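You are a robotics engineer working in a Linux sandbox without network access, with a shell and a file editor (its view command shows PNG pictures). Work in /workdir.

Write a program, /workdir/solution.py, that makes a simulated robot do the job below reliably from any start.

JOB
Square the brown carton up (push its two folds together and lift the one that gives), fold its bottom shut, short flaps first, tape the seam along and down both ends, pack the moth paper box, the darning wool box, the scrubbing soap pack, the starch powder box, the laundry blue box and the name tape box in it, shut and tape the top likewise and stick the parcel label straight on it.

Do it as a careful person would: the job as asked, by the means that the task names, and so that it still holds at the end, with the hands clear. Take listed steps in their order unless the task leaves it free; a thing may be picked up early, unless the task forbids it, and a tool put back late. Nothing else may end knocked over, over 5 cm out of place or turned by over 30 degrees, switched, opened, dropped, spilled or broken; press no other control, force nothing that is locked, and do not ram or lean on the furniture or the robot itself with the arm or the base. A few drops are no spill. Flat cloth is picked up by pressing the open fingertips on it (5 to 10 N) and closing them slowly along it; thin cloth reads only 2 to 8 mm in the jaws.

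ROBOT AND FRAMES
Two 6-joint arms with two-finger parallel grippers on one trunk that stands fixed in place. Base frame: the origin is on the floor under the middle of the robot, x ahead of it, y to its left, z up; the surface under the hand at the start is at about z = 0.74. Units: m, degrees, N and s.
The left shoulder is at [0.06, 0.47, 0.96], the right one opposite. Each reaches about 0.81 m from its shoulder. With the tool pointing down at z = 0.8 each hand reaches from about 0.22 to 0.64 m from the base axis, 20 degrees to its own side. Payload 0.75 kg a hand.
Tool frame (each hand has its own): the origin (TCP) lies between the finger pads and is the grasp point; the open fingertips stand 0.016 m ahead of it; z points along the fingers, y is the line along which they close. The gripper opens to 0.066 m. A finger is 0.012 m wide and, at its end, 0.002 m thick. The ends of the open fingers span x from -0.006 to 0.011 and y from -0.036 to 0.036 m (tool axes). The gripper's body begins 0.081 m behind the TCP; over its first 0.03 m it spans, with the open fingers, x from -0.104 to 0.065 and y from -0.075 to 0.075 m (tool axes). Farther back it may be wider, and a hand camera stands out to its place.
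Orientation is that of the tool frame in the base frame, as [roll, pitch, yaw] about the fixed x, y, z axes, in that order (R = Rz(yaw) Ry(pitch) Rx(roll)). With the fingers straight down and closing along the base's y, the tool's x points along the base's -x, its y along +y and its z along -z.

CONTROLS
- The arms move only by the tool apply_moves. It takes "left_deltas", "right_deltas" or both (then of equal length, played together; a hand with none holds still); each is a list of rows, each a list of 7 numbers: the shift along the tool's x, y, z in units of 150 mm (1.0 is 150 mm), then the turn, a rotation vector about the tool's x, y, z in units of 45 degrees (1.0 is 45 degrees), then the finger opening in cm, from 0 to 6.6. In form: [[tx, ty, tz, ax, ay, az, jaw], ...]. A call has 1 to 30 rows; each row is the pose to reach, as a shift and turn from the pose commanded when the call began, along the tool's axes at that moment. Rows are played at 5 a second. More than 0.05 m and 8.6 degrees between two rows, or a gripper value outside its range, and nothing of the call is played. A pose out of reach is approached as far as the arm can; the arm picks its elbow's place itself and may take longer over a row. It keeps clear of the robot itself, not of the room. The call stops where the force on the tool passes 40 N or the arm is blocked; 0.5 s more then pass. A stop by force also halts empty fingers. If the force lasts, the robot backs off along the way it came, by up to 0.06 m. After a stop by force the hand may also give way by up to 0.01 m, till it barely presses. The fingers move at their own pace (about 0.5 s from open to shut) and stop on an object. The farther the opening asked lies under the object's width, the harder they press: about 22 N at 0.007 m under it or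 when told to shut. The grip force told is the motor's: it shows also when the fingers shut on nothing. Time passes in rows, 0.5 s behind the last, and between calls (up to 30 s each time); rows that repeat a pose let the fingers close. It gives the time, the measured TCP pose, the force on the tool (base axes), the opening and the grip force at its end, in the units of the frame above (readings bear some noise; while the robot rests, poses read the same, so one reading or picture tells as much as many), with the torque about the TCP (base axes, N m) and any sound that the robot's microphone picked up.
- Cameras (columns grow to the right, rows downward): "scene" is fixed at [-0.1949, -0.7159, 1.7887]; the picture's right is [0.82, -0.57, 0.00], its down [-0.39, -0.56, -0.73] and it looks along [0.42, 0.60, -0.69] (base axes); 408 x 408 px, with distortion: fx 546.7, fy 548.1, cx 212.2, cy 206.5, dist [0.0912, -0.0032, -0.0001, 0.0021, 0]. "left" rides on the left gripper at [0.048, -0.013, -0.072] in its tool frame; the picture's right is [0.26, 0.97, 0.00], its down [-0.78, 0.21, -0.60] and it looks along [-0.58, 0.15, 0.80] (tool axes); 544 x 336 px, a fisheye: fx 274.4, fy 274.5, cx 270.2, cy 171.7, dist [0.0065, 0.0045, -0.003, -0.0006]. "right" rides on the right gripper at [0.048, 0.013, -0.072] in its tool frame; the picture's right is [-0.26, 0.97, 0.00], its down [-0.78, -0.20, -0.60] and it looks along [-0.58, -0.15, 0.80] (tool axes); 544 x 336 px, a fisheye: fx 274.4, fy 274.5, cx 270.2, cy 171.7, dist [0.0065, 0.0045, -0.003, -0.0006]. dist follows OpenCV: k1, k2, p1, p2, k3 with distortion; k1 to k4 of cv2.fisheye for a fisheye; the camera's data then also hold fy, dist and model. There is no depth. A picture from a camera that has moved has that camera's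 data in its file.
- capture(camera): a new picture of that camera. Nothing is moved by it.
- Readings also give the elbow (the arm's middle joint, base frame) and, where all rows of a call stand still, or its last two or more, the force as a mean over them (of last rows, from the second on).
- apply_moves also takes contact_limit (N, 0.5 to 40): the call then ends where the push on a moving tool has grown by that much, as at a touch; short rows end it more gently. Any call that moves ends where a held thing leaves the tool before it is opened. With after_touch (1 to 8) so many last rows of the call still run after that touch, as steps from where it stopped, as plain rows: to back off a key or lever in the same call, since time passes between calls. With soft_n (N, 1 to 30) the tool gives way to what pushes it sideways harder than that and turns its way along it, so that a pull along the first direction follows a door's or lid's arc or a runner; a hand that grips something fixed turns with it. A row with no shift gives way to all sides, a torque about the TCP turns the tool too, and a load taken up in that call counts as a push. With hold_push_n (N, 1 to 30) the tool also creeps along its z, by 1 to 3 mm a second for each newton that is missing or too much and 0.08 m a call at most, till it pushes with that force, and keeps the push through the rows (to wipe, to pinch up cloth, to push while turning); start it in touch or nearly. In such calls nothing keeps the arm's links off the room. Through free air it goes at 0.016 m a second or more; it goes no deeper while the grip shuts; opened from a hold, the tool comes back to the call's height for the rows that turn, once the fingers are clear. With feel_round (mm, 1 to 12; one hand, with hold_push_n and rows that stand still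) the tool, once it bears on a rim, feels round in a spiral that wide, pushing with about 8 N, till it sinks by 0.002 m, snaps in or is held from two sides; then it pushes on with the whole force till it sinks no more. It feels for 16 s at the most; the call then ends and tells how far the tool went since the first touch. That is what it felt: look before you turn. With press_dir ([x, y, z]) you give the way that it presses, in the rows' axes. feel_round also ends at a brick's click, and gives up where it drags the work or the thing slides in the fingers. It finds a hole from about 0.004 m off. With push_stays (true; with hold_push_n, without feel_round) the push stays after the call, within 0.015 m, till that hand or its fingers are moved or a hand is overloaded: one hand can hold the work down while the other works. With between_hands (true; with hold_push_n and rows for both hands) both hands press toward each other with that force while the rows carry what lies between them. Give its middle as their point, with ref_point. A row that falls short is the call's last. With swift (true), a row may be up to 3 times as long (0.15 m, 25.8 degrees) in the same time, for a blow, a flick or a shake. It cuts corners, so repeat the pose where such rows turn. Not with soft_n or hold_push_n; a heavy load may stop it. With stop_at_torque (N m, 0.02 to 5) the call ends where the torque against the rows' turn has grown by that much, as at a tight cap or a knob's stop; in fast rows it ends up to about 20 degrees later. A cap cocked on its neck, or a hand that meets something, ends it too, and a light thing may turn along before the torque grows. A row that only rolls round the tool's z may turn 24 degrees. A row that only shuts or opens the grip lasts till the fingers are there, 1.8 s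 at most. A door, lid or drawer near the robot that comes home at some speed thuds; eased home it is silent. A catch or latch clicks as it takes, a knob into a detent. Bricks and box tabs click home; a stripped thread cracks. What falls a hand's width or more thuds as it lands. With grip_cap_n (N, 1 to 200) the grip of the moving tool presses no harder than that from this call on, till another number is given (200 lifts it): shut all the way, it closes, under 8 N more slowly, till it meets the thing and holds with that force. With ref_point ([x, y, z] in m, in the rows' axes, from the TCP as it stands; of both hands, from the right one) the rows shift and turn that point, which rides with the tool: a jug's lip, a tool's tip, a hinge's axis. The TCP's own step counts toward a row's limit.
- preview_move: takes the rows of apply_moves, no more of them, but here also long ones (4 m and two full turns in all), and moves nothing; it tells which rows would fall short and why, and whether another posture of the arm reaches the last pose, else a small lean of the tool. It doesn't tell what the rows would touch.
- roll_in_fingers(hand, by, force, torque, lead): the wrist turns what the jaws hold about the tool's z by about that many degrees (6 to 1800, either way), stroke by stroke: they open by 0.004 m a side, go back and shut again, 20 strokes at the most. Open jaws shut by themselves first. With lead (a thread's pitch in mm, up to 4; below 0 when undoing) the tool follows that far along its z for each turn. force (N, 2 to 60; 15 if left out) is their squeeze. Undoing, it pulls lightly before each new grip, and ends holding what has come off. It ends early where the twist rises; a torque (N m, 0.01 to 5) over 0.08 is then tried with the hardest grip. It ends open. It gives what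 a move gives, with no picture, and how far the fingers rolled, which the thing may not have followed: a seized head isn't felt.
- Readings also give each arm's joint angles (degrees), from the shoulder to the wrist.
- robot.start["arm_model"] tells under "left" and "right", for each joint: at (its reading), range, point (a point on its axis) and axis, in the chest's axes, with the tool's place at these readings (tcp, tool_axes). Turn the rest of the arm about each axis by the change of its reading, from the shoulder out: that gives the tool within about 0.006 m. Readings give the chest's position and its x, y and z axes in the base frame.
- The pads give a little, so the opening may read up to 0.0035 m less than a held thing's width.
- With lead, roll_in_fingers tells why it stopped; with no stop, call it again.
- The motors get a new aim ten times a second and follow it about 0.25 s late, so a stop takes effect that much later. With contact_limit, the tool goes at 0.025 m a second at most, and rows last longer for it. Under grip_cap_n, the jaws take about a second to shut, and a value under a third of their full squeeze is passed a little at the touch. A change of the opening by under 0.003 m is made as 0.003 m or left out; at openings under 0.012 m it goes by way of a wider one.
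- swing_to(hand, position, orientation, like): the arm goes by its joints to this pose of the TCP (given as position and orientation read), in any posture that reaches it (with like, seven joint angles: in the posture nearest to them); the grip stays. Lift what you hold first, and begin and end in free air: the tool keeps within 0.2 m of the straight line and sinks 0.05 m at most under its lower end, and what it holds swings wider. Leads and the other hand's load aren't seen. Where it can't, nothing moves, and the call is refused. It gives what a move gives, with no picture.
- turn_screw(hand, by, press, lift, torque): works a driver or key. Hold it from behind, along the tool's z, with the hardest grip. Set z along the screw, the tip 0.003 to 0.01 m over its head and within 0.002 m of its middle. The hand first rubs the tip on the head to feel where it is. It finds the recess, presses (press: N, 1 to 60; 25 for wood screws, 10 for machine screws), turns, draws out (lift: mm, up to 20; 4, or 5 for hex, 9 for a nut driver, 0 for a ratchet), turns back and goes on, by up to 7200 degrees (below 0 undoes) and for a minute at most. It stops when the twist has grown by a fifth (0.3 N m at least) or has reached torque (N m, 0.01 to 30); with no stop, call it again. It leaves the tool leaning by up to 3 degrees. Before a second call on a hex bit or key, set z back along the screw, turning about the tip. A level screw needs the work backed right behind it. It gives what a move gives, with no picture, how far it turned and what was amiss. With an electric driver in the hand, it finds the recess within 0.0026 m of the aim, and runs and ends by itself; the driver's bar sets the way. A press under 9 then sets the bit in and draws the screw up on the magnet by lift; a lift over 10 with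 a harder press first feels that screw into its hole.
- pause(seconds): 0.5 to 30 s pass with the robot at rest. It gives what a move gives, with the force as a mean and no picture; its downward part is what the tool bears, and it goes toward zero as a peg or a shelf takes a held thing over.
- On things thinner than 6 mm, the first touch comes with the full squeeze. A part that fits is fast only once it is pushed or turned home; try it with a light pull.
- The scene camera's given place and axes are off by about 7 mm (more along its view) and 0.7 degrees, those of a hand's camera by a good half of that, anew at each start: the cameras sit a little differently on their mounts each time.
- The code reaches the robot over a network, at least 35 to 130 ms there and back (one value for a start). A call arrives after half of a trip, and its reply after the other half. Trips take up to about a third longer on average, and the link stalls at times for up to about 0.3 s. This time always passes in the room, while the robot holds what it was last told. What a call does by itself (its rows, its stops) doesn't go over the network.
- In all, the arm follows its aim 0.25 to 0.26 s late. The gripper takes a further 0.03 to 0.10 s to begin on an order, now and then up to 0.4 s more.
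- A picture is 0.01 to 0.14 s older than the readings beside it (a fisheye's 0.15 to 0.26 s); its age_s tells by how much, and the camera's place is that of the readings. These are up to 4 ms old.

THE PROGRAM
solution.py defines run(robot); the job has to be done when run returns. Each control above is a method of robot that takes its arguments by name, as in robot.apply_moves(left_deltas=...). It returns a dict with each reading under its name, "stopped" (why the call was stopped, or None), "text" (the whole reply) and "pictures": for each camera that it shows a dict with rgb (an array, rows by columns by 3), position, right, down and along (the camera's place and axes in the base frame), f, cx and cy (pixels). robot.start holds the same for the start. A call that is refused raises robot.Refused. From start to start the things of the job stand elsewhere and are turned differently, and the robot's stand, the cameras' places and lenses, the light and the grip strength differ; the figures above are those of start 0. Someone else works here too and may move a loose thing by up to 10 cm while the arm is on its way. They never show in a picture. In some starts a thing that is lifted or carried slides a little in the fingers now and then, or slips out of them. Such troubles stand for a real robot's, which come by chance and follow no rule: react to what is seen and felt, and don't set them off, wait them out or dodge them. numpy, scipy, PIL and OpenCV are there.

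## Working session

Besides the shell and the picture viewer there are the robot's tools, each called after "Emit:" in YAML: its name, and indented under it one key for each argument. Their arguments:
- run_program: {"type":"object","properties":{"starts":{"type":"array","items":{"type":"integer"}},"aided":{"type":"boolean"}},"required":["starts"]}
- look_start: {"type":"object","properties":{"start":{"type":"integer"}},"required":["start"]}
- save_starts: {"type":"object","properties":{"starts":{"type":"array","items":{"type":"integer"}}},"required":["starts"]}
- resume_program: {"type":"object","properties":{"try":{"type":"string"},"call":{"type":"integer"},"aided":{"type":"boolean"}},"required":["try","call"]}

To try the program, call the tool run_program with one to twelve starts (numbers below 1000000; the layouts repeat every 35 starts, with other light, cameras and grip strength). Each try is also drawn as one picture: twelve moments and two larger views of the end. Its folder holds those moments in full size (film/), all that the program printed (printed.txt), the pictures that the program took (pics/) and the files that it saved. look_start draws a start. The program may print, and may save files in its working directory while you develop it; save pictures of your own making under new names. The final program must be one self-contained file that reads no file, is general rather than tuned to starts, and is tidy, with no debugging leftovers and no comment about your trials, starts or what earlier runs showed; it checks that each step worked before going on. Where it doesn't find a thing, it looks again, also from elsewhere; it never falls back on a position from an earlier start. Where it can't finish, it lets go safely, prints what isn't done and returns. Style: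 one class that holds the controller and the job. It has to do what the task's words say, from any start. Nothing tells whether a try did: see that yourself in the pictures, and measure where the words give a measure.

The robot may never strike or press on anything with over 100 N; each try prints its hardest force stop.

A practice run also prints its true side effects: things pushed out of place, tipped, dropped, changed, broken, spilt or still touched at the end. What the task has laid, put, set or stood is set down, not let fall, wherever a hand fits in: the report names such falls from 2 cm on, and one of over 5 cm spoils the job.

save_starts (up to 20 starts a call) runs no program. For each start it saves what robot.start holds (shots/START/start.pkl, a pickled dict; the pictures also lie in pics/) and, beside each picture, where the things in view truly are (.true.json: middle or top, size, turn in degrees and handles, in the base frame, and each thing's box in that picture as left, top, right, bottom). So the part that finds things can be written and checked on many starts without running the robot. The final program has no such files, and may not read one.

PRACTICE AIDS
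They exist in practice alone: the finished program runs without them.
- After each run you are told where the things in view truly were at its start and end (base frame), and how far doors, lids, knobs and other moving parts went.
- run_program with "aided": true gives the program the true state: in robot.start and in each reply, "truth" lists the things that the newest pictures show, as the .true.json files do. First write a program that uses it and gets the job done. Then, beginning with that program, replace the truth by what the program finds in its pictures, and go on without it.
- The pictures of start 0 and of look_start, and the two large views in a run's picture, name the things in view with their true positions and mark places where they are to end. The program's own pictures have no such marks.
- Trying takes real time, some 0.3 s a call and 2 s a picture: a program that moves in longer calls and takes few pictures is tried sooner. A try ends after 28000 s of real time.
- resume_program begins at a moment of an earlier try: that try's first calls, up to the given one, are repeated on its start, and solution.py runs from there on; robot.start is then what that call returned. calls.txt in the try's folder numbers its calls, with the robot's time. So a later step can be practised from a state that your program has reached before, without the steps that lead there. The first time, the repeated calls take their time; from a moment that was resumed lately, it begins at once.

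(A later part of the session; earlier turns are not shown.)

Emit:
run_program:
  starts: [41,44,45,54,59,64,66,69]
  aided: true

```text
start 41: the program ran to its end; ended at 450 s after 183 calls; force stops 3, the hardest at 48 N; side effects: none; picture: runs/110_start41/film.png
truly, at the start (base frame, m): brown carton middle [0.398, 0.138, 0.742], turned -87.0 degrees; moth paper box middle [0.466, 0.388, 0.752], turned 76.0 degrees; brown carton inside top [0.353, 0.135, 0.828], turned -87.0 degrees; darning wool box middle [0.585, 0.459, 0.755], turned 173.0 degrees; scrubbing soap pack middle [0.355, 0.363, 0.757], turned -157.0 degrees; starch powder box middle [0.339, 0.55, 0.759], turned -126.0 degrees; laundry blue box middle [0.455, 0.515, 0.755], turned 140.0 degrees; name tape box middle [0.616, 0.136, 0.753], turned 67.0 degrees; parcel label middle [0.475, -0.442, 0.815], turned -103.0 degrees; brown carton back bottom flap middle [0.313, -0.037, 0.752], turned to 0.0 degrees (shut 90.0, open 0.0); brown carton front bottom flap middle [0.304, 0.133, 0.742], turned to 0.0 degrees (shut 90.0, open 0.0); brown carton back wall middle [0.406, -0.032, 0.752], turned to 178.0 degrees (shut 90.0, open 0.0); brown carton left bottom flap middle [0.306, 0.168, 0.749], turned to 0.0 degrees (shut 90.0, open 0.0); brown carton left wall middle [0.396, 0.173, 0.749], turned to 2.0 degrees (shut 90.0, open 0.0); brown carton back top flap middle [0.5, -0.027, 0.752], turned to 0.0 degrees (shut 90.0, open 0.0); brown carton front top flap middle [0.491, 0.143, 0.742], turned to 0.0 degrees (shut 90.0, open 0.0)
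truly, at the end (base frame, m): brown carton middle [0.391, 0.018, 0.742], turned -86.0 degrees; moth paper box middle [0.466, 0.388, 0.752], turned 76.0 degrees; brown carton inside top [0.347, 0.015, 0.829], turned -86.0 degrees; darning wool box middle [0.585, 0.459, 0.755], turned 173.0 degrees; scrubbing soap pack middle [0.355, 0.363, 0.757], turned -157.0 degrees; starch powder box middle [0.339, 0.55, 0.759], turned -126.0 degrees; laundry blue box middle [0.455, 0.515, 0.755], turned 140.0 degrees; name tape box middle [0.579, 0.154, 0.753], turned 64.0 degrees; parcel label middle [0.475, -0.442, 0.815], turned -103.0 degrees; red tape gun middle [0.352, -0.517, 0.769], turned -46.0 degrees; label feeder middle [0.5, -0.448, 0.777], turned -103.0 degrees; brown carton right bottom flap middle [0.318, -0.191, 0.762], turned to -0.0 degrees (shut 90.0, open 0.0); brown carton back bottom flap middle [0.311, -0.154, 0.786], turned to 0.0 degrees (shut 90.0, open 0.0); brown carton right wall middle [0.407, -0.184, 0.762], turned to 13.8 degrees (shut 90.0, open 0.0)
truly, parts that move: brown carton back bottom flap turns from 90 (shut) to 0 (open) degrees: 0 at the start, 0 to 0 on the way, 0 at the end; brown carton front bottom flap turns from 90 (shut) to 0 (open) degrees: 0 at the start, 0 to 0 on the way, -0 at the end; brown carton back wall turns from 90 (shut) to 0 (open) degrees: 178 at the start, 87.7 to 178 on the way, 166.2 at the end; brown carton left bottom flap turns from 90 (shut) to 0 (open) degrees: 0 at the start, 0 to 0 on the way, 0 at the end; brown carton left wall turns from 90 (shut) to 0 (open) degrees: 2 at the start, 2 to 92.3 on the way, 13.8 at the end; brown carton back top flap turns from 90 (shut) to 0 (open) degrees: 0 at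 the start, 0 to 0 on the way, 0 at the end; brown carton front top flap turns from 90 (shut) to 0 (open) degrees: 0 at the start, 0 to 0 on the way, -0 at the end; brown carton left top flap turns from 90 (shut) to 0 (open) degrees: 0 at the start, 0 to 0 on the way, 0 at the end

start 44: the program ran to its end; ended at 1713 s after 702 calls; force stops 3, the hardest at 47 N; side effects: none; picture: runs/110_start44/film.png
truly, at the start (base frame, m): brown carton middle [0.4, 0.035, 0.742], turned -90.0 degrees; moth paper box middle [0.501, 0.25, 0.752], turned -38.0 degrees; brown carton inside top [0.355, 0.035, 0.828], turned -90.0 degrees; darning wool box middle [0.369, 0.333, 0.755], turned 17.0 degrees; scrubbing soap pack middle [0.305, 0.24, 0.757], turned 4.0 degrees; starch powder box middle [0.617, 0.366, 0.759], turned -98.0 degrees; laundry blue box middle [0.295, 0.431, 0.755], turned -122.0 degrees; name tape box middle [0.41, 0.212, 0.753], turned -96.0 degrees; parcel label middle [0.46, -0.505, 0.815], turned -90.0 degrees; brown carton back bottom flap middle [0.306, -0.135, 0.752], turned to 0.0 degrees (shut 90.0, open 0.0); brown carton back wall middle [0.4, -0.135, 0.752], turned to 178.0 degrees (shut 90.0, open 0.0); brown carton right bottom flap middle [0.31, -0.17, 0.745], turned to -0.0 degrees (shut 90.0, open 0.0); brown carton right wall middle [0.4, -0.17, 0.745], turned to 2.0 degrees (shut 90.0, open 0.0); brown carton front bottom flap middle [0.306, 0.035, 0.742], turned to 0.0 degrees (shut 90.0, open 0.0); brown carton back top flap middle [0.494, -0.135, 0.752], turned to 0.0 degrees (shut 90.0, open 0.0); brown carton left bottom flap middle [0.31, 0.07, 0.749], turned to 0.0 degrees (shut 90.0, open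 0.0)
truly, at the end (base frame, m): brown carton middle [0.324, 0.018, 0.792], turned 101.0 degrees; moth paper box middle [0.379, -0.047, 0.759], turned -80.0 degrees; darning wool box middle [0.465, -0.032, 0.762], turned 101.0 degrees; scrubbing soap pack middle [0.469, -0.033, 0.794], turned -79.0 degrees; starch powder box middle [0.376, -0.052, 0.79], turned -81.0 degrees; laundry blue box middle [0.449, 0.049, 0.76], turned 103.0 degrees; name tape box middle [0.365, 0.035, 0.758], turned 100.0 degrees; parcel label middle [0.46, -0.505, 0.815], turned -90.0 degrees; label feeder middle [0.486, -0.505, 0.777], turned -90.0 degrees; red tape gun middle [0.432, -0.345, 0.769], turned 5.0 degrees; brown carton right wall middle [0.386, 0.154, 0.792], turned to 90.0 degrees (shut 90.0, open 0.0); brown carton right top flap middle [0.394, 0.112, 0.839], turned to 90.7 degrees (shut 90.0, open 0.0)
truly, parts that move: brown carton back bottom flap turns from 90 (shut) to 0 (open) degrees: 0 at the start, -56.6 to 90.4 on the way, 90 at the end; brown carton back wall turns from 90 (shut) to 0 (open) degrees: 178 at the start, 45 to 178 on the way, 90 at the end; brown carton right bottom flap turns from 90 (shut) to 0 (open) degrees: -0 at the start, -0 to 151.2 on the way, 89.7 at the end; brown carton right wall turns from 90 (shut) to 0 (open) degrees: 2 at the start, 2 to 135 on the way, 90 at the end; brown carton front bottom flap turns from 90 (shut) to 0 (open) degrees: 0 at the start, -44.9 to 90.4 on the way, 90 at the end; brown carton back top flap turns from 90 (shut) to 0 (open) degrees: 0 at the start, -53.2 to 90.3 on the way, 52.5 at the end; brown carton left bottom flap turns from 90 (shut) to 0 (open) degrees: 0 at the start, 0 to 147.9 on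 the way, 89.7 at the end; brown carton left wall turns from 90 (shut) to 0 (open) degrees: 2 at the start, 2 to 135 on the way, 90 at the end

start 45: the program ran to its end; ended at 988 s after 360 calls; force stops 0; side effects: none; picture: runs/110_start45/film.png
truly, at the start (base frame, m): brown carton middle [0.435, 0.083, 0.742], turned -88.0 degrees; moth paper box middle [0.539, 0.517, 0.752], turned 55.0 degrees; brown carton inside top [0.39, 0.082, 0.828], turned -88.0 degrees; darning wool box middle [0.63, 0.297, 0.755], turned 166.0 degrees; scrubbing soap pack middle [0.492, 0.376, 0.757], turned 40.0 degrees; starch powder box middle [0.669, 0.425, 0.759], turned -121.0 degrees; laundry blue box middle [0.377, 0.37, 0.755], turned -22.0 degrees; name tape box middle [0.496, 0.261, 0.753], turned -74.0 degrees; parcel label middle [0.469, -0.456, 0.815], turned -124.0 degrees; brown carton front bottom flap middle [0.341, 0.08, 0.742], turned to 0.0 degrees (shut 90.0, open 0.0); brown carton back bottom flap middle [0.348, -0.09, 0.752], turned to 0.0 degrees (shut 90.0, open 0.0); brown carton left bottom flap middle [0.344, 0.115, 0.749], turned to 0.0 degrees (shut 90.0, open 0.0); brown carton right bottom flap middle [0.353, -0.125, 0.745], turned to -0.0 degrees (shut 90.0, open 0.0); brown carton back wall middle [0.442, -0.086, 0.752], turned to 178.0 degrees (shut 90.0, open 0.0); brown carton left wall middle [0.433, 0.119, 0.749], turned to 2.0 degrees (shut 90.0, open 0.0); brown carton front top flap middle [0.529, 0.087, 0.742], turned to 0.0 degrees (shut 90.0, open 0.0)
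truly, at the end (base frame, m): moth paper box middle [0.539, 0.517, 0.752], turned 55.0 degrees; brown carton inside top [0.39, 0.082, 0.828], turned -88.0 degrees; darning wool box middle [0.63, 0.297, 0.755], turned 166.0 degrees; scrubbing soap pack middle [0.492, 0.376, 0.757], turned 40.0 degrees; starch powder box middle [0.669, 0.425, 0.759], turned -121.0 degrees; laundry blue box middle [0.377, 0.37, 0.755], turned -22.0 degrees; name tape box middle [0.496, 0.261, 0.753], turned -74.0 degrees; parcel label middle [0.469, -0.456, 0.815], turned -124.0 degrees; label feeder middle [0.491, -0.471, 0.777], turned -124.0 degrees; red tape gun middle [0.447, -0.278, 0.769], turned 9.0 degrees
truly, parts that move: brown carton front bottom flap turns from 90 (shut) to 0 (open) degrees: 0 at the start, 0 to 0 on the way, 0 at the end; brown carton back bottom flap turns from 90 (shut) to 0 (open) degrees: 0 at the start, 0 to 0 on the way, 0 at the end; brown carton left bottom flap turns from 90 (shut) to 0 (open) degrees: 0 at the start, 0 to 0 on the way, 0 at the end; brown carton right bottom flap turns from 90 (shut) to 0 (open) degrees: -0 at the start, -0 to -0 on the way, -0 at the end; brown carton back wall turns from 90 (shut) to 0 (open) degrees: 178 at the start, 178 to 178 on the way, 178 at the end; brown carton left wall turns from 90 (shut) to 0 (open) degrees: 2 at the start, 2 to 2 on the way, 2 at the end; brown carton front top flap turns from 90 (shut) to 0 (open) degrees: 0 at the start, 0 to 0 on the way, 0 at the end; brown carton left top flap turns from 90 (shut) to 0 (open) degrees: 0 at the start, 0 to 0 on the way, 0 at the end

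start 54: the program ran to its end; ended at 1640 s after 684 calls; force stops 3, the hardest at 45 N; side effects: none; picture: runs/110_start54/film.png
truly, at the start (base frame, m): brown carton middle [0.352, 0.143, 0.742], turned -54.0 degrees; moth paper box middle [0.602, 0.158, 0.752], turned -44.0 degrees; brown carton inside top [0.316, 0.117, 0.828], turned -54.0 degrees; darning wool box middle [0.424, 0.47, 0.755], turned -1.0 degrees; scrubbing soap pack middle [0.419, 0.355, 0.757], turned 16.0 degrees; starch powder box middle [0.461, 0.576, 0.759], turned -78.0 degrees; laundry blue box middle [0.281, 0.415, 0.755], turned -95.0 degrees; name tape box middle [0.622, 0.266, 0.753], turned 19.0 degrees; parcel label middle [0.375, -0.445, 0.815], turned -53.0 degrees; brown carton back bottom flap middle [0.376, -0.049, 0.752], turned to 0.0 degrees (shut 90.0, open 0.0); brown carton front bottom flap middle [0.276, 0.088, 0.742], turned to 0.0 degrees (shut 90.0, open 0.0); brown carton left bottom flap middle [0.258, 0.119, 0.749], turned to 0.0 degrees (shut 90.0, open 0.0); brown carton right bottom flap middle [0.4, -0.076, 0.745], turned to -0.0 degrees (shut 90.0, open 0.0); brown carton back wall middle [0.452, 0.006, 0.752], turned to 178.0 degrees (shut 90.0, open 0.0); brown carton left wall middle [0.331, 0.172, 0.749], turned to 2.0 degrees (shut 90.0, open 0.0); brown carton left top flap middle [0.404, 0.224, 0.749], turned to 0.0 degrees (shut 90.0, open 0.0)
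truly, at the end (base frame, m): brown carton middle [0.342, 0.024, 0.792], turned 98.0 degrees; moth paper box middle [0.396, -0.044, 0.759], turned -82.0 degrees; darning wool box middle [0.48, -0.032, 0.762], turned -81.0 degrees; scrubbing soap pack middle [0.481, -0.033, 0.794], turned -81.0 degrees; starch powder box middle [0.392, -0.049, 0.79], turned -81.0 degrees; laundry blue box middle [0.468, 0.05, 0.76], turned 100.0 degrees; name tape box middle [0.383, 0.038, 0.758], turned -82.0 degrees; parcel label middle [0.375, -0.445, 0.815], turned -53.0 degrees; label feeder middle [0.396, -0.43, 0.777], turned -53.0 degrees; brown carton right wall middle [0.411, 0.157, 0.792], turned to 89.5 degrees (shut 90.0, open 0.0); brown carton right top flap middle [0.417, 0.115, 0.839], turned to 90.7 degrees (shut 90.0, open 0.0)
truly, parts that move: brown carton back bottom flap turns from 90 (shut) to 0 (open) degrees: 0 at the start, -54.7 to 90.3 on the way, 90 at the end; brown carton front bottom flap turns from 90 (shut) to 0 (open) degrees: 0 at the start, -46.6 to 90.3 on the way, 90 at the end; brown carton left bottom flap turns from 90 (shut) to 0 (open) degrees: 0 at the start, 0 to 148.1 on the way, 89.7 at the end; brown carton right bottom flap turns from 90 (shut) to 0 (open) degrees: -0 at the start, -0 to 148.2 on the way, 89.7 at the end; brown carton back wall turns from 90 (shut) to 0 (open) degrees: 178 at the start, 45 to 178 on the way, 90.5 at the end; brown carton left wall turns from 90 (shut) to 0 (open) degrees: 2 at the start, 2 to 135 on the way, 89.5 at the end; brown carton left top flap turns from 90 (shut) to 0 (open) degrees: 0 at the start, 0 to 108.1 on the way, 87.2 at the end; brown carton front top flap turns from 90 (shut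) to 0 (open) degrees: 0 at the start, -48.2 to 19.6 on the way, 3 at the end

start 59: the program ran to its end; ended at 360 s after 154 calls; force stops 3, the hardest at 44 N; side effects: none; picture: runs/110_start59/film.png
truly, at the start (base frame, m): brown carton middle [0.4, 0.185, 0.742], turned -90.0 degrees; moth paper box middle [0.593, 0.334, 0.752], turned -112.0 degrees; brown carton inside top [0.355, 0.185, 0.828], turned -90.0 degrees; darning wool box middle [0.454, 0.462, 0.755], turned -38.0 degrees; scrubbing soap pack middle [0.423, 0.579, 0.757], turned -139.0 degrees; starch powder box middle [0.531, 0.577, 0.759], turned 159.0 degrees; laundry blue box middle [0.628, 0.451, 0.755], turned -169.0 degrees; name tape box middle [0.576, 0.197, 0.753], turned 76.0 degrees; parcel label middle [0.46, -0.355, 0.815], turned -90.0 degrees; brown carton back bottom flap middle [0.306, 0.015, 0.752], turned to 0.0 degrees (shut 90.0, open 0.0); brown carton back wall middle [0.4, 0.015, 0.752], turned to 178.0 degrees (shut 90.0, open 0.0); brown carton right wall middle [0.4, -0.02, 0.745], turned to 2.0 degrees (shut 90.0, open 0.0); brown carton front bottom flap middle [0.306, 0.185, 0.742], turned to 0.0 degrees (shut 90.0, open 0.0); brown carton back top flap middle [0.494, 0.015, 0.752], turned to 0.0 degrees (shut 90.0, open 0.0); brown carton left bottom flap middle [0.31, 0.22, 0.749], turned to 0.0 degrees (shut 90.0, open 0.0); red tape gun middle [0.424, -0.197, 0.769], turned 4.0 degrees
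truly, at the end (base frame, m): moth paper box middle [0.593, 0.334, 0.752], turned -112.0 degrees; brown carton inside top [0.343, 0.022, 0.828], turned -90.0 degrees; darning wool box middle [0.454, 0.462, 0.755], turned -38.0 degrees; scrubbing soap pack middle [0.423, 0.579, 0.757], turned -139.0 degrees; starch powder box middle [0.531, 0.577, 0.759], turned 159.0 degrees; laundry blue box middle [0.628, 0.451, 0.755], turned -169.0 degrees; name tape box middle [0.567, 0.137, 0.753], turned 78.0 degrees; parcel label middle [0.46, -0.355, 0.815], turned -90.0 degrees; label feeder middle [0.486, -0.355, 0.777], turned -90.0 degrees; red tape gun middle [0.491, -0.508, 0.769], turned 0.0 degrees; brown carton right bottom flap middle [0.297, -0.179, 0.768], turned to -0.0 degrees (shut 90.0, open 0.0); brown carton right wall middle [0.387, -0.179, 0.768], turned to 18.0 degrees (shut 90.0, open 0.0); brown carton back bottom flap middle [0.293, -0.139, 0.798], turned to -0.0 degrees (shut 90.0, open 0.0); brown carton back wall middle [0.387, -0.139, 0.798], turned to 162.0 degrees (shut 90.0, open 0.0)
truly, parts that move: brown carton back bottom flap turns from 90 (shut) to 0 (open) degrees: 0 at the start, 0 to 0 on the way, -0 at the end; brown carton back wall turns from 90 (shut) to 0 (open) degrees: 178 at the start, 88 to 178 on the way, 162 at the end; brown carton right wall turns from 90 (shut) to 0 (open) degrees: 2 at the start, 2 to 92 on the way, 18 at the end; brown carton front bottom flap turns from 90 (shut) to 0 (open) degrees: 0 at the start, 0 to 0.2 on the way, 0.2 at the end; brown carton back top flap turns from 90 (shut) to 0 (open) degrees: 0 at the start, 0 to 0 on the way, -0 at the end; brown carton left bottom flap turns from 90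 (shut) to 0 (open) degrees: 0 at the start, 0 to 0 on the way, -0 at the end; brown carton left wall turns from 90 (shut) to 0 (open) degrees: 2 at the start, 2 to 92 on the way, 18 at the end; brown carton left top flap turns from 90 (shut) to 0 (open) degrees: 0 at the start, 0 to 0 on the way, -0 at the end

start 64: the program ran to its end; ended at 1838 s after 777 calls; force stops 3, the hardest at 44 N; side effects: none; picture: runs/110_start64/film.png
truly, at the start (base frame, m): brown carton middle [0.432, 0.115, 0.742], turned -74.0 degrees; moth paper box middle [0.682, 0.23, 0.752], turned 48.0 degrees; brown carton inside top [0.389, 0.103, 0.828], turned -74.0 degrees; darning wool box middle [0.657, 0.525, 0.755], turned -170.0 degrees; scrubbing soap pack middle [0.458, 0.323, 0.757], turned -54.0 degrees; starch powder box middle [0.616, 0.412, 0.759], turned -162.0 degrees; laundry blue box middle [0.378, 0.439, 0.755], turned 166.0 degrees; name tape box middle [0.53, 0.55, 0.753], turned -175.0 degrees; parcel label middle [0.653, -0.409, 0.815], turned -116.0 degrees; brown carton back bottom flap middle [0.388, -0.074, 0.752], turned to 0.0 degrees (shut 90.0, open 0.0); brown carton back wall middle [0.478, -0.048, 0.752], turned to 178.0 degrees (shut 90.0, open 0.0); brown carton front bottom flap middle [0.342, 0.09, 0.742], turned to 0.0 degrees (shut 90.0, open 0.0); brown carton left bottom flap middle [0.336, 0.125, 0.749], turned to 0.0 degrees (shut 90.0, open 0.0); brown carton left wall middle [0.423, 0.149, 0.749], turned to 2.0 degrees (shut 90.0, open 0.0); brown carton back top flap middle [0.569, -0.023, 0.752], turned to 0.0 degrees (shut 90.0, open 0.0); brown carton front top flap middle [0.522, 0.141, 0.742],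 turned to 0.0 degrees (shut 90.0, open 0.0)
truly, at the end (base frame, m): brown carton middle [0.327, 0.017, 0.792], turned 102.0 degrees; moth paper box middle [0.381, -0.049, 0.759], turned 100.0 degrees; darning wool box middle [0.469, -0.034, 0.762], turned 103.0 degrees; scrubbing soap pack middle [0.471, -0.033, 0.794], turned -80.0 degrees; starch powder box middle [0.38, -0.053, 0.79], turned 97.0 degrees; laundry blue box middle [0.455, 0.049, 0.761], turned -76.0 degrees; name tape box middle [0.369, 0.032, 0.758], turned -82.0 degrees; parcel label middle [0.653, -0.409, 0.815], turned -116.0 degrees; brown carton right wall middle [0.387, 0.151, 0.792], turned to 92.1 degrees (shut 90.0, open 0.0); brown carton right top flap middle [0.394, 0.109, 0.839], turned to 90.3 degrees (shut 90.0, open 0.0)
truly, parts that move: brown carton back bottom flap turns from 90 (shut) to 0 (open) degrees: 0 at the start, -60.7 to 90.3 on the way, 90 at the end; brown carton back wall turns from 90 (shut) to 0 (open) degrees: 178 at the start, 45 to 178 on the way, 87.9 at the end; brown carton front bottom flap turns from 90 (shut) to 0 (open) degrees: 0 at the start, -44.5 to 90.3 on the way, 90 at the end; brown carton left bottom flap turns from 90 (shut) to 0 (open) degrees: 0 at the start, 0 to 147.8 on the way, 89.7 at the end; brown carton left wall turns from 90 (shut) to 0 (open) degrees: 2 at the start, 2 to 135 on the way, 92.1 at the end; brown carton back top flap turns from 90 (shut) to 0 (open) degrees: 0 at the start, -52.8 to 90.3 on the way, 53.2 at the end; brown carton front top flap turns from 90 (shut) to 0 (open) degrees: 0 at the start, -48.2 to 21.2 on the way, 3.1 at the end; brown carton left top flap turns from 90 (shut) to 0 (open) degrees: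 0 at the start, -0.8 to 107.1 on the way, 88.9 at the end

start 66: the program ran to its end; ended at 1573 s after 655 calls; force stops 3, the hardest at 47 N; side effects: none; picture: runs/110_start66/film.png
truly, at the start (base frame, m): brown carton middle [0.4, 0.185, 0.742], turned -90.0 degrees; moth paper box middle [0.511, 0.366, 0.752], turned 26.0 degrees; brown carton inside top [0.355, 0.185, 0.828], turned -90.0 degrees; darning wool box middle [0.526, 0.59, 0.755], turned -1.0 degrees; scrubbing soap pack middle [0.364, 0.372, 0.757], turned -146.0 degrees; starch powder box middle [0.596, 0.477, 0.759], turned 36.0 degrees; laundry blue box middle [0.49, 0.476, 0.755], turned -108.0 degrees; name tape box middle [0.376, 0.573, 0.753], turned 171.0 degrees; parcel label middle [0.46, -0.355, 0.815], turned -90.0 degrees; brown carton back bottom flap middle [0.306, 0.015, 0.752], turned to 0.0 degrees (shut 90.0, open 0.0); brown carton back wall middle [0.4, 0.015, 0.752], turned to 178.0 degrees (shut 90.0, open 0.0); brown carton front bottom flap middle [0.306, 0.185, 0.742], turned to 0.0 degrees (shut 90.0, open 0.0); brown carton left bottom flap middle [0.31, 0.22, 0.749], turned to 0.0 degrees (shut 90.0, open 0.0); brown carton back top flap middle [0.494, 0.015, 0.752], turned to 0.0 degrees (shut 90.0, open 0.0); brown carton left wall middle [0.4, 0.22, 0.749], turned to 2.0 degrees (shut 90.0, open 0.0); brown carton front top flap middle [0.494, 0.185, 0.742], turned to 0.0 degrees (shut 90.0, open 0.0)
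truly, at the end (base frame, m): brown carton middle [0.314, 0.014, 0.792], turned 100.0 degrees; moth paper box middle [0.369, -0.054, 0.759], turned -82.0 degrees; brown carton inside top [0.4, 0.028, 0.748], turned 100.0 degrees; darning wool box middle [0.453, -0.042, 0.762], turned -81.0 degrees; scrubbing soap pack middle [0.454, -0.044, 0.794], turned -82.0 degrees; starch powder box middle [0.366, -0.058, 0.79], turned -84.0 degrees; laundry blue box middle [0.439, 0.039, 0.761], turned 101.0 degrees; name tape box middle [0.354, 0.028, 0.758], turned 98.0 degrees; parcel label middle [0.46, -0.355, 0.815], turned -90.0 degrees; red tape gun middle [0.353, -0.485, 0.769], turned -15.0 degrees; label feeder middle [0.486, -0.355, 0.777], turned -90.0 degrees; brown carton right wall middle [0.38, 0.146, 0.792], turned to 91.5 degrees (shut 90.0, open 0.0); brown carton right top flap middle [0.386, 0.104, 0.839], turned to 90.7 degrees (shut 90.0, open 0.0)
truly, parts that move: brown carton back bottom flap turns from 90 (shut) to 0 (open) degrees: 0 at the start, -49.3 to 90.3 on the way, 90 at the end; brown carton back wall turns from 90 (shut) to 0 (open) degrees: 178 at the start, 45 to 178 on the way, 88.5 at the end; brown carton front bottom flap turns from 90 (shut) to 0 (open) degrees: 0 at the start, -50.1 to 90.4 on the way, 90 at the end; brown carton left bottom flap turns from 90 (shut) to 0 (open) degrees: 0 at the start, 0 to 149.8 on the way, 89.7 at the end; brown carton back top flap turns from 90 (shut) to 0 (open) degrees: 0 at the start, -51.4 to 90.3 on the way, 53 at the end; brown carton left wall turns from 90 (shut) to 0 (open) degrees: 2 at the start, 2 to 135 on the way, 91.5 at the end; brown carton front top flap turns from 90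 (shut) to 0 (open) degrees: 0 at the start, -48.6 to 20.3 on the way, 3.1 at the end; brown carton left top flap turns from 90 (shut) to 0 (open) degrees: 0 at the start, -0.2 to 107.9 on the way, 88.7 at the end

start 69: the program ran to its end; ended at 2382 s after 1114 calls; force stops 0; side effects: none; picture: runs/110_start69/film.png
truly, at the start (base frame, m): brown carton middle [0.45, -0.015, 0.742], turned -90.0 degrees; moth paper box middle [0.6, 0.283, 0.752], turned -176.0 degrees; brown carton inside top [0.405, -0.015, 0.828], turned -90.0 degrees; darning wool box middle [0.455, 0.277, 0.755], turned -66.0 degrees; scrubbing soap pack middle [0.368, 0.387, 0.757], turned 85.0 degrees; starch powder box middle [0.608, 0.383, 0.759], turned 76.0 degrees; laundry blue box middle [0.33, 0.281, 0.755], turned 54.0 degrees; name tape box middle [0.638, -0.067, 0.753], turned 130.0 degrees; parcel label middle [0.51, -0.555, 0.815], turned -90.0 degrees; brown carton back bottom flap middle [0.356, -0.185, 0.752], turned to 0.0 degrees (shut 90.0, open 0.0); brown carton front bottom flap middle [0.356, -0.015, 0.742], turned to 0.0 degrees (shut 90.0, open 0.0); brown carton back wall middle [0.45, -0.185, 0.752], turned to 178.0 degrees (shut 90.0, open 0.0); brown carton left bottom flap middle [0.36, 0.02, 0.749], turned to 0.0 degrees (shut 90.0, open 0.0); brown carton left wall middle [0.45, 0.02, 0.749], turned to 2.0 degrees (shut 90.0, open 0.0); brown carton back top flap middle [0.544, -0.185, 0.752], turned to 0.0 degrees (shut 90.0, open 0.0); brown carton front top flap middle [0.544, -0.015, 0.742], turned to 0.0 degrees (shut 90.0, open 0.0)
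truly, at the end (base frame, m): brown carton middle [0.304, 0.003, 0.792], turned 90.0 degrees; moth paper box middle [0.351, -0.069, 0.759], turned 89.0 degrees; brown carton inside top [0.391, 0.003, 0.748], turned 90.0 degrees; darning wool box middle [0.432, -0.07, 0.762], turned -89.0 degrees; scrubbing soap pack middle [0.433, -0.07, 0.794], turned -90.0 degrees; starch powder box middle [0.342, -0.073, 0.79], turned -93.0 degrees; laundry blue box middle [0.434, 0.013, 0.761], turned -87.0 degrees; name tape box middle [0.383, -0.569, 0.753], turned 104.0 degrees; parcel label middle [0.51, -0.555, 0.815], turned -90.0 degrees; red tape gun middle [0.479, -0.393, 0.769], turned 6.0 degrees; label feeder middle [0.536, -0.555, 0.777], turned -90.0 degrees; brown carton right top flap middle [0.391, 0.127, 0.882], turned to 0.1 degrees (shut 90.0, open 0.0); brown carton left top flap middle [0.391, -0.116, 0.882], turned to 0.8 degrees (shut 90.0, open 0.0)
truly, parts that move: brown carton back bottom flap turns from 90 (shut) to 0 (open) degrees: 0 at the start, -53 to 90.4 on the way, 90.3 at the end; brown carton front bottom flap turns from 90 (shut) to 0 (open) degrees: 0 at the start, -47.5 to 90.5 on the way, 90.3 at the end; brown carton back wall turns from 90 (shut) to 0 (open) degrees: 178 at the start, 45 to 178 on the way, 91.2 at the end; brown carton left bottom flap turns from 90 (shut) to 0 (open) degrees: 0 at the start, 0 to 155.3 on the way, 90 at the end; brown carton left wall turns from 90 (shut) to 0 (open) degrees: 2 at the start, 2 to 135 on the way, 88.8 at the end; brown carton back top flap turns from 90 (shut) to 0 (open) degrees: 0 at the start, -49.8 to 1.5 on the way, -24.4 at the end; brown carton front top flap turns from 90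 (shut) to 0 (open) degrees: 0 at the start, -85.4 to 8.4 on the way, -45.4 at the end; brown carton left top flap turns from 90 (shut) to 0 (open) degrees: 0 at the start, 0 to 0.8 on the way, 0.8 at the end
```

```bash
cd /workdir; for s in 41 44 45 54 59 64 66 69; do echo "== $s"; grep -E "^(---|Mishap|Stopped|CRASH)" runs/110_start$s/log.txt | grep -v let_go | sed 's/ call / /; s/ t=.*//; s/--- //; s/Mishap: /M:/' | uniq -c | sed 's/^ *1 //; s/^ *//' | tr '\n' ';' | cut -c1-900; echo; done
```

```text
== 41
survey 0;make_room 86;M:the name tape box has moved.;square 125;2 M:a hand ran into something.;Stopped: a hand ran into something. Not done: square the carton, turn it bottom up, fold the bottom, tape the bottom, make room, turn it upright, pack it, fold the top, tape the top, stick the label on, put the tape gun back.;

== 44
survey 0;make_room 46;square 130;turn_to 177;fold_flaps 200;tape 257;make_room 389;turn_to 389;pack 429;M:the laundry blue box has moved.;fold_flaps 587;2 M:a hand ran into something.;Stopped: a hand ran into something. Not done: fold the top, tape the top, stick the label on, put the tape gun back.;

== 45
survey 0;2 M:the flat carton was not found.;Stopped: the flat carton was not found. Not done: find the things, make room, square the carton, turn it bottom up, fold the bottom, tape the bottom, make room, turn it upright, pack it, fold the top, tape the top, stick the label on, put the tape gun back.;

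== 54
survey 0;make_room 49;M:the moth paper box was not gripped.;M:the moth paper box has moved.;square 135;turn_to 201;fold_flaps 224;tape 267;make_room 402;turn_to 402;pack 442;fold_flaps 588;2 M:a hand ran into something.;Stopped: a hand ran into something. Not done: fold the top, tape the top, stick the label on, put the tape gun back.;

== 59
survey 0;make_room 49;M:the name tape box was not gripped.;M:the name tape box has moved.;square 96;2 M:a hand ran into something.;Stopped: a hand ran into something. Not done: square the carton, turn it bottom up, fold the bottom, tape the bottom, make room, turn it upright, pack it, fold the top, tape the top, stick the label on, put the tape gun back.;

== 64
survey 0;make_room 89;square 141;turn_to 190;fold_flaps 212;tape 258;make_room 387;turn_to 387;pack 426;M:the left arm was held up on its way: stopped in row 10 (left hand): the held thing left the tool; the commanded pose is now the measured one.;M:the laundry blue box slipped out.;M:the left arm was held up on its way: stopped in row 13 (left hand): the held thing left the tool; the commanded pose is now the measured one.;M:the name tape box slipped out.;fold_flaps 665;2 M:a hand ran into something.;Stopped: a hand ran into something. Not done: fold the top, tape the top, stick the label on, put the tape gun back.;

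== 66
survey 0;make_room 47;M:the scrubbing soap pack was not gripped.;M:the scrubbing soap pack has moved.;square 84;turn_to 133;fold_flaps 155;tape 202;make_room 332;turn_to 332;pack 372;fold_flaps 528;2 M:a hand ran into something.;Stopped: a hand ran into something. Not done: fold the top, tape the top, stick the label on, put the tape gun back.;

== 69
survey 0;make_room 46;square 86;turn_to 133;fold_flaps 160;tape 207;M:the tape gun slipped out.;make_room 401;turn_to 445;pack 486;7 M:the right hand does not reach.;M:the name tape box is not in the carton.;7 M:the right hand does not reach.;M:the name tape box is not in the carton.;6 M:the right hand does not reach.;M:the name tape box slipped out.;M:the right hand does not reach.;Stopped: the name tape box is not in the carton. Not done: pack it, fold the top, tape the top, stick the label on, put the tape gun back.;
```

```bash
cd /workdir; tail -32 runs/110_start44/log.txt | cut -c1-210; echo; tail -28 runs/110_start59/log.txt | cut -c1-210
```

```text
  put_in name tape box 565
  see 568 name tap ok [0.452 0.541] 10 err [9 -5] -1 
CHECKPOINT c583 call 583
  carton 587 [0.388 0.003] -88 wall 89 [-27 0 -25 -0] views 2
   T  C[0.301 0.001 0.792] yaw92.0 tilt90 bato=-26 frto=-25 in[0.387 0.005 0.748] y92 lewa=89 riwa=89
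  contains name tap True ('[0.344 0.011 0.759]', 92.0, 3)
CHECKPOINT c587 call 587
--- fold_flaps call 587 t=1402
  carton 591 [0.389 0.003] -88 wall 89 [-27 0 -25 -0] views 2
   T  C[0.301 0.001 0.792] yaw92.0 tilt90 bato=-26 frto=-25 in[0.387 0.005 0.748] y92 lewa=89 riwa=89
  carton 604 [0.387 0.002] -88 wall 89 [-29 62 -24 90] views 2
   T  C[0.301 0.001 0.792] yaw92.0 tilt90 bato=-26 bawa=91 frto=-25 in[0.387 0.005 0.748] y92 leto=65 lewa=89 rito=91 riwa=89
  carton 622 [0.407 -0.010] -100 wall 89 [42 88 -24 88] views 2
   T  C[0.320 0.007 0.792] yaw81.0 tilt90 bato=42 bawa=91 frto=-25 in[0.405 -0.007 0.748] y81 leto=86 lewa=89 rito=91 riwa=89
  carton 637 [0.382 0.015] -87 wall 89 [43 88 -24 88] views 2
   T  C[0.294 0.011 0.792] yaw94.0 tilt90 bato=42 frto=-25 in[0.380 0.017 0.748] y94 lebo=90 leto=86 lewa=89 rito=91 riwa=89
  >> 644 stopped in row 4 (right hand): the force on the tool passed its limit at 40 N (the readings are from after the stop); the commanded pose is now the me
Mishap: a hand ran into something.
--- let_go call 644 t=1568
  carton 650 [0.410 0.034] -81 wall 90 [42 88 -6 88] views 2
   T  C[0.322 0.024 0.792] yaw99.0 tilt90 bato=52 bawa=90 frto=3 in[0.407 0.038 0.748] y99 leto=87 lewa=90 rito=91 riwa=90
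  carton 664 [0.381 0.015] -87 wall 90 [52 88 -7 88] views 2
   T  C[0.293 0.012 0.792] yaw94.0 tilt90 bato=52 frto=3 in[0.380 0.018 0.748] y94 lebo=90 leto=87 lewa=90 rito=91 riwa=90
  >> 671 stopped in row 2 (right hand): the force on the tool passed its limit at 41 N (the readings are from after the stop); the commanded pose is now the me
Mishap: a hand ran into something.
--- let_go call 671 t=1634
  carton 677 [0.415 0.029] -79 wall 90 [48 88 3 88] views 2
   T  C[0.327 0.016 0.792] yaw101.0 tilt90 bato=52 bawa=90 frto=3 in[0.412 0.033 0.748] y101 leto=87 lewa=90 rito=91 riwa=90
  carton 692 [0.378 0.016] -86 wall 90 [52 88 4 88] views 2
   T  C[0.290 0.011 0.792] yaw95.0 tilt90 bato=52 frto=3 in[0.377 0.019 0.748] y95 lebo=90 leto=87 lewa=90 rito=91 riwa=90
  >> 698 stopped in row 30 (right hand): the force on the tool passed its limit at 47 N (the readings are from after the stop); the commanded pose is now the m
Stopped: a hand ran into something. Not done: fold the top, tape the top, stick the label on, put the tape gun back.

  see 72 name tap ok [0.575 0.197] 75 err [-1 0] -1 
Mishap: the name tape box was not gripped.
--- let_go call 80 t=220
  see 83 name tap ok [0.607 0.120] 76 err [-1 -1] -0 
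Mishap: the name tape box has moved.
--- let_go call 83 t=223
  !! 83 left REACH
  !! 84 left REACH
  see 87 name tap ok [0.608 0.122] 76 err [-0 1] -0 
  see 96 name tap ok [0.564 0.138] 76 err [-2 1] 0 
CHECKPOINT c96 call 96
--- square call 96 t=243
  carton 100 [0.398 0.102] -90 wall 2 [0 0 0 0] views 2
   T  bawa=178 in[0.355 0.185 0.828] y-90 lewa=2 riwa=2
  carton 126 [0.384 -0.057] -91 wall 18 [0 0 0 0] views 2
   T  bawa=162 in[0.343 0.022 0.828] y-90 lewa=18 riwa=18
  >> 129 stopped in row 3 (right hand): the force on the tool passed its limit at 43 N (the readings are from after the stop); the commanded pose is now the me
Mishap: a hand ran into something.
--- let_go call 129 t=310
  carton 135 [0.385 -0.057] -91 wall 18 [0 0 0 0] views 2
   T  bawa=162 in[0.343 0.022 0.828] y-90 lewa=18 riwa=18
  >> 139 stopped in row 2 (right hand): the force on the tool passed its limit at 41 N (the readings are from after the stop); the commanded pose is now the me
Mishap: a hand ran into something.
--- let_go call 139 t=329
  carton 145 [0.385 -0.057] -91 wall 18 [0 0 0 0] views 2
   T  bawa=162 in[0.343 0.022 0.828] y-90 lewa=18 riwa=18
  >> 150 stopped in row 2 (right hand): the force on the tool passed its limit at 44 N (the readings are from after the stop); the commanded pose is now the me
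Stopped: a hand ran into something. Not done: square the carton, turn it bottom up, fold the bottom, tape the bottom, make room, turn it upright, pack it, fold the top, tape the top, stick the label on, put the
```

```bash
cd /workdir; for s in 54 64 66; do echo == $s; awk '/--- fold_flaps/{n++} n==2' runs/110_start$s/log.txt | grep -E "^  (carton|>>)" | head -6 | cut -c1-120; done; dev/data.py 110_start44 604 620 2>/dev/null || python3 dev/data.py 110_start44 604 620; cat dev/seg.sh; cat dev/data.py
```

```text
== 54
  carton 592 [0.381 0.006] -85 wall 90 [-24 2 -24 0] views 2
  carton 604 [0.378 0.005] -85 wall 90 [-28 62 -22 90] views 2
  carton 620 [0.391 -0.004] -94 wall 89 [38 88 -24 88] views 2
  >> 627 stopped in row 5 (right hand): the force on the tool passed its limit at 42 N (the readings are from after the 
  carton 633 [0.417 0.013] -90 wall 89 [52 88 -10 88] views 2
  carton 648 [0.381 0.017] -86 wall 90 [51 88 -9 88] views 2
== 64
  carton 669 [0.386 0.002] -85 wall 92 [-24 -1 -23 3] views 2
  carton 682 [0.387 0.000] -85 wall 92 [-24 62 -25 90] views 2
  carton 698 [0.391 -0.003] -96 wall 92 [51 88 -23 88] views 2
  carton 712 [0.389 0.014] -85 wall 92 [52 88 -23 88] views 2
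  >> 719 stopped in row 3 (right hand): the force on the tool passed its limit at 40 N (the readings are from after the 
  carton 725 [0.415 0.032] -80 wall 92 [54 88 -6 88] views 2
== 66
  carton 532 [0.380 -0.006] -86 wall 91 [-25 -0 -24 -1] views 2
  carton 545 [0.371 -0.007] -86 wall 90 [-37 62 -16 90] views 2
  carton 562 [0.389 -0.017] -95 wall 91 [31 88 -22 88] views 2
  carton 577 [0.378 0.012] -86 wall 91 [31 88 -23 88] views 2
  carton 592 [0.374 0.006] -85 wall 90 [53 88 -22 88] views 2
  >> 599 stopped in row 2 (right hand): the force on the tool passed its limit at 40 N (the readings are from after the 
605 r 10 | goal 356 -117 933 | err 3 -2 -3 | F 0 -1 2 | push 0 0 0 
606 r 2 | goal 356 -117 873 | err -1 1 1 | F 1 1 0 | push 0 0 0 
607 r 2 | goal 356 -117 873 | err -0 -1 -1 | F 0 1 0 | push 0 0 0 
608 r 2 | goal 356 -117 873 | err 0 0 0 | F -2 -1 0 | push 0 0 0 
609 r 8 | goal 355 -102 847 | err -0 -1 -3 | F -6 -5 18 | push 0 -2 -16 
610 l 16 | goal 550 -23 967 | err 4 1 5 | F -2 2 -0 | push 0 0 0 
611 l 2 | goal 550 -23 907 | err 1 3 5 | F -0 0 5 | push 0 0 0 
612 l 2 | goal 550 -23 907 | err 5 2 2 | F -3 5 4 | push 0 0 0 
613 l 2 | goal 550 -23 907 | err 3 3 4 | F 6 -3 3 | push 0 0 0 
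615 l 33 | goal 411 -9 855 | err -14 -3 -12 | F -1 0 4 | push -0 -0 -6 
617 l 11 | goal 445 -28 966 | err -5 -1 -7 | F 0 -0 -2 | push 0 0 0 
618 r 9 | goal 356 -117 963 | err -1 0 2 | F 1 -0 -2 | push 0 0 0 
619 l 19 | goal 322 110 1119 | err 1 2 1 | F 0 -0 -1 | push 0 0 0 
#!/bin/bash
# dev/seg.sh run from to : log lines between two call numbers
awk -v a=$2 -v b=$3 '{ if (match($0,/^(  (carton|>>|!!|see|taped|seat|handle|label|tape_end) |--- [a-z_]+ call |CHECKPOINT c)[0-9]+/)) { s=substr($0,RSTART,RLENGTH); sub(/.*[^0-9]/,"",s); n=s+0 } if (n>=a && n<=b && $0 !~ /^CHECK/) print }' /workdir/runs/$1/log.txt | sed -E 's/C\[[^]]*\] yaw[-0-9.]* tilt[0-9]* //; s/ (babo|frbo|lebo|ribo|bawa|riwa)=(8[89]|9[0-2])//g; s/; the commanded pose.*//; s/ views 2//' | cut -c1-${W:-150}
"""dev/data.py run first last: goals, errors and forces per play"""
import pickle,sys,glob
exec(open('/workdir/src/00_head.py').read()+open('/workdir/src/10_arm.py').read())
np.set_printoptions(precision=0,suppress=True,linewidth=200)
f=open(glob.glob('/workdir/runs/'+sys.argv[1]+'*/data.pkl')[0],'rb')
while True:
    try: d=pickle.load(f)
    except EOFError: break
    if int(sys.argv[2])<=d['n']<=int(sys.argv[3]):
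        p,R=forward(d['h'],d['q']); pm,Rm=forward(d['h'],d['qm']); i=lambda v:' '.join('%.0f'%x for x in v)
        print(d['n'],d['h'][0],d['rows'],'| goal',i(p*1000),'| err',i((pm-p)*1000),'| F',i(d['F']),'| push',i(d['push']),str(d['st'] or '')[11:50])
```

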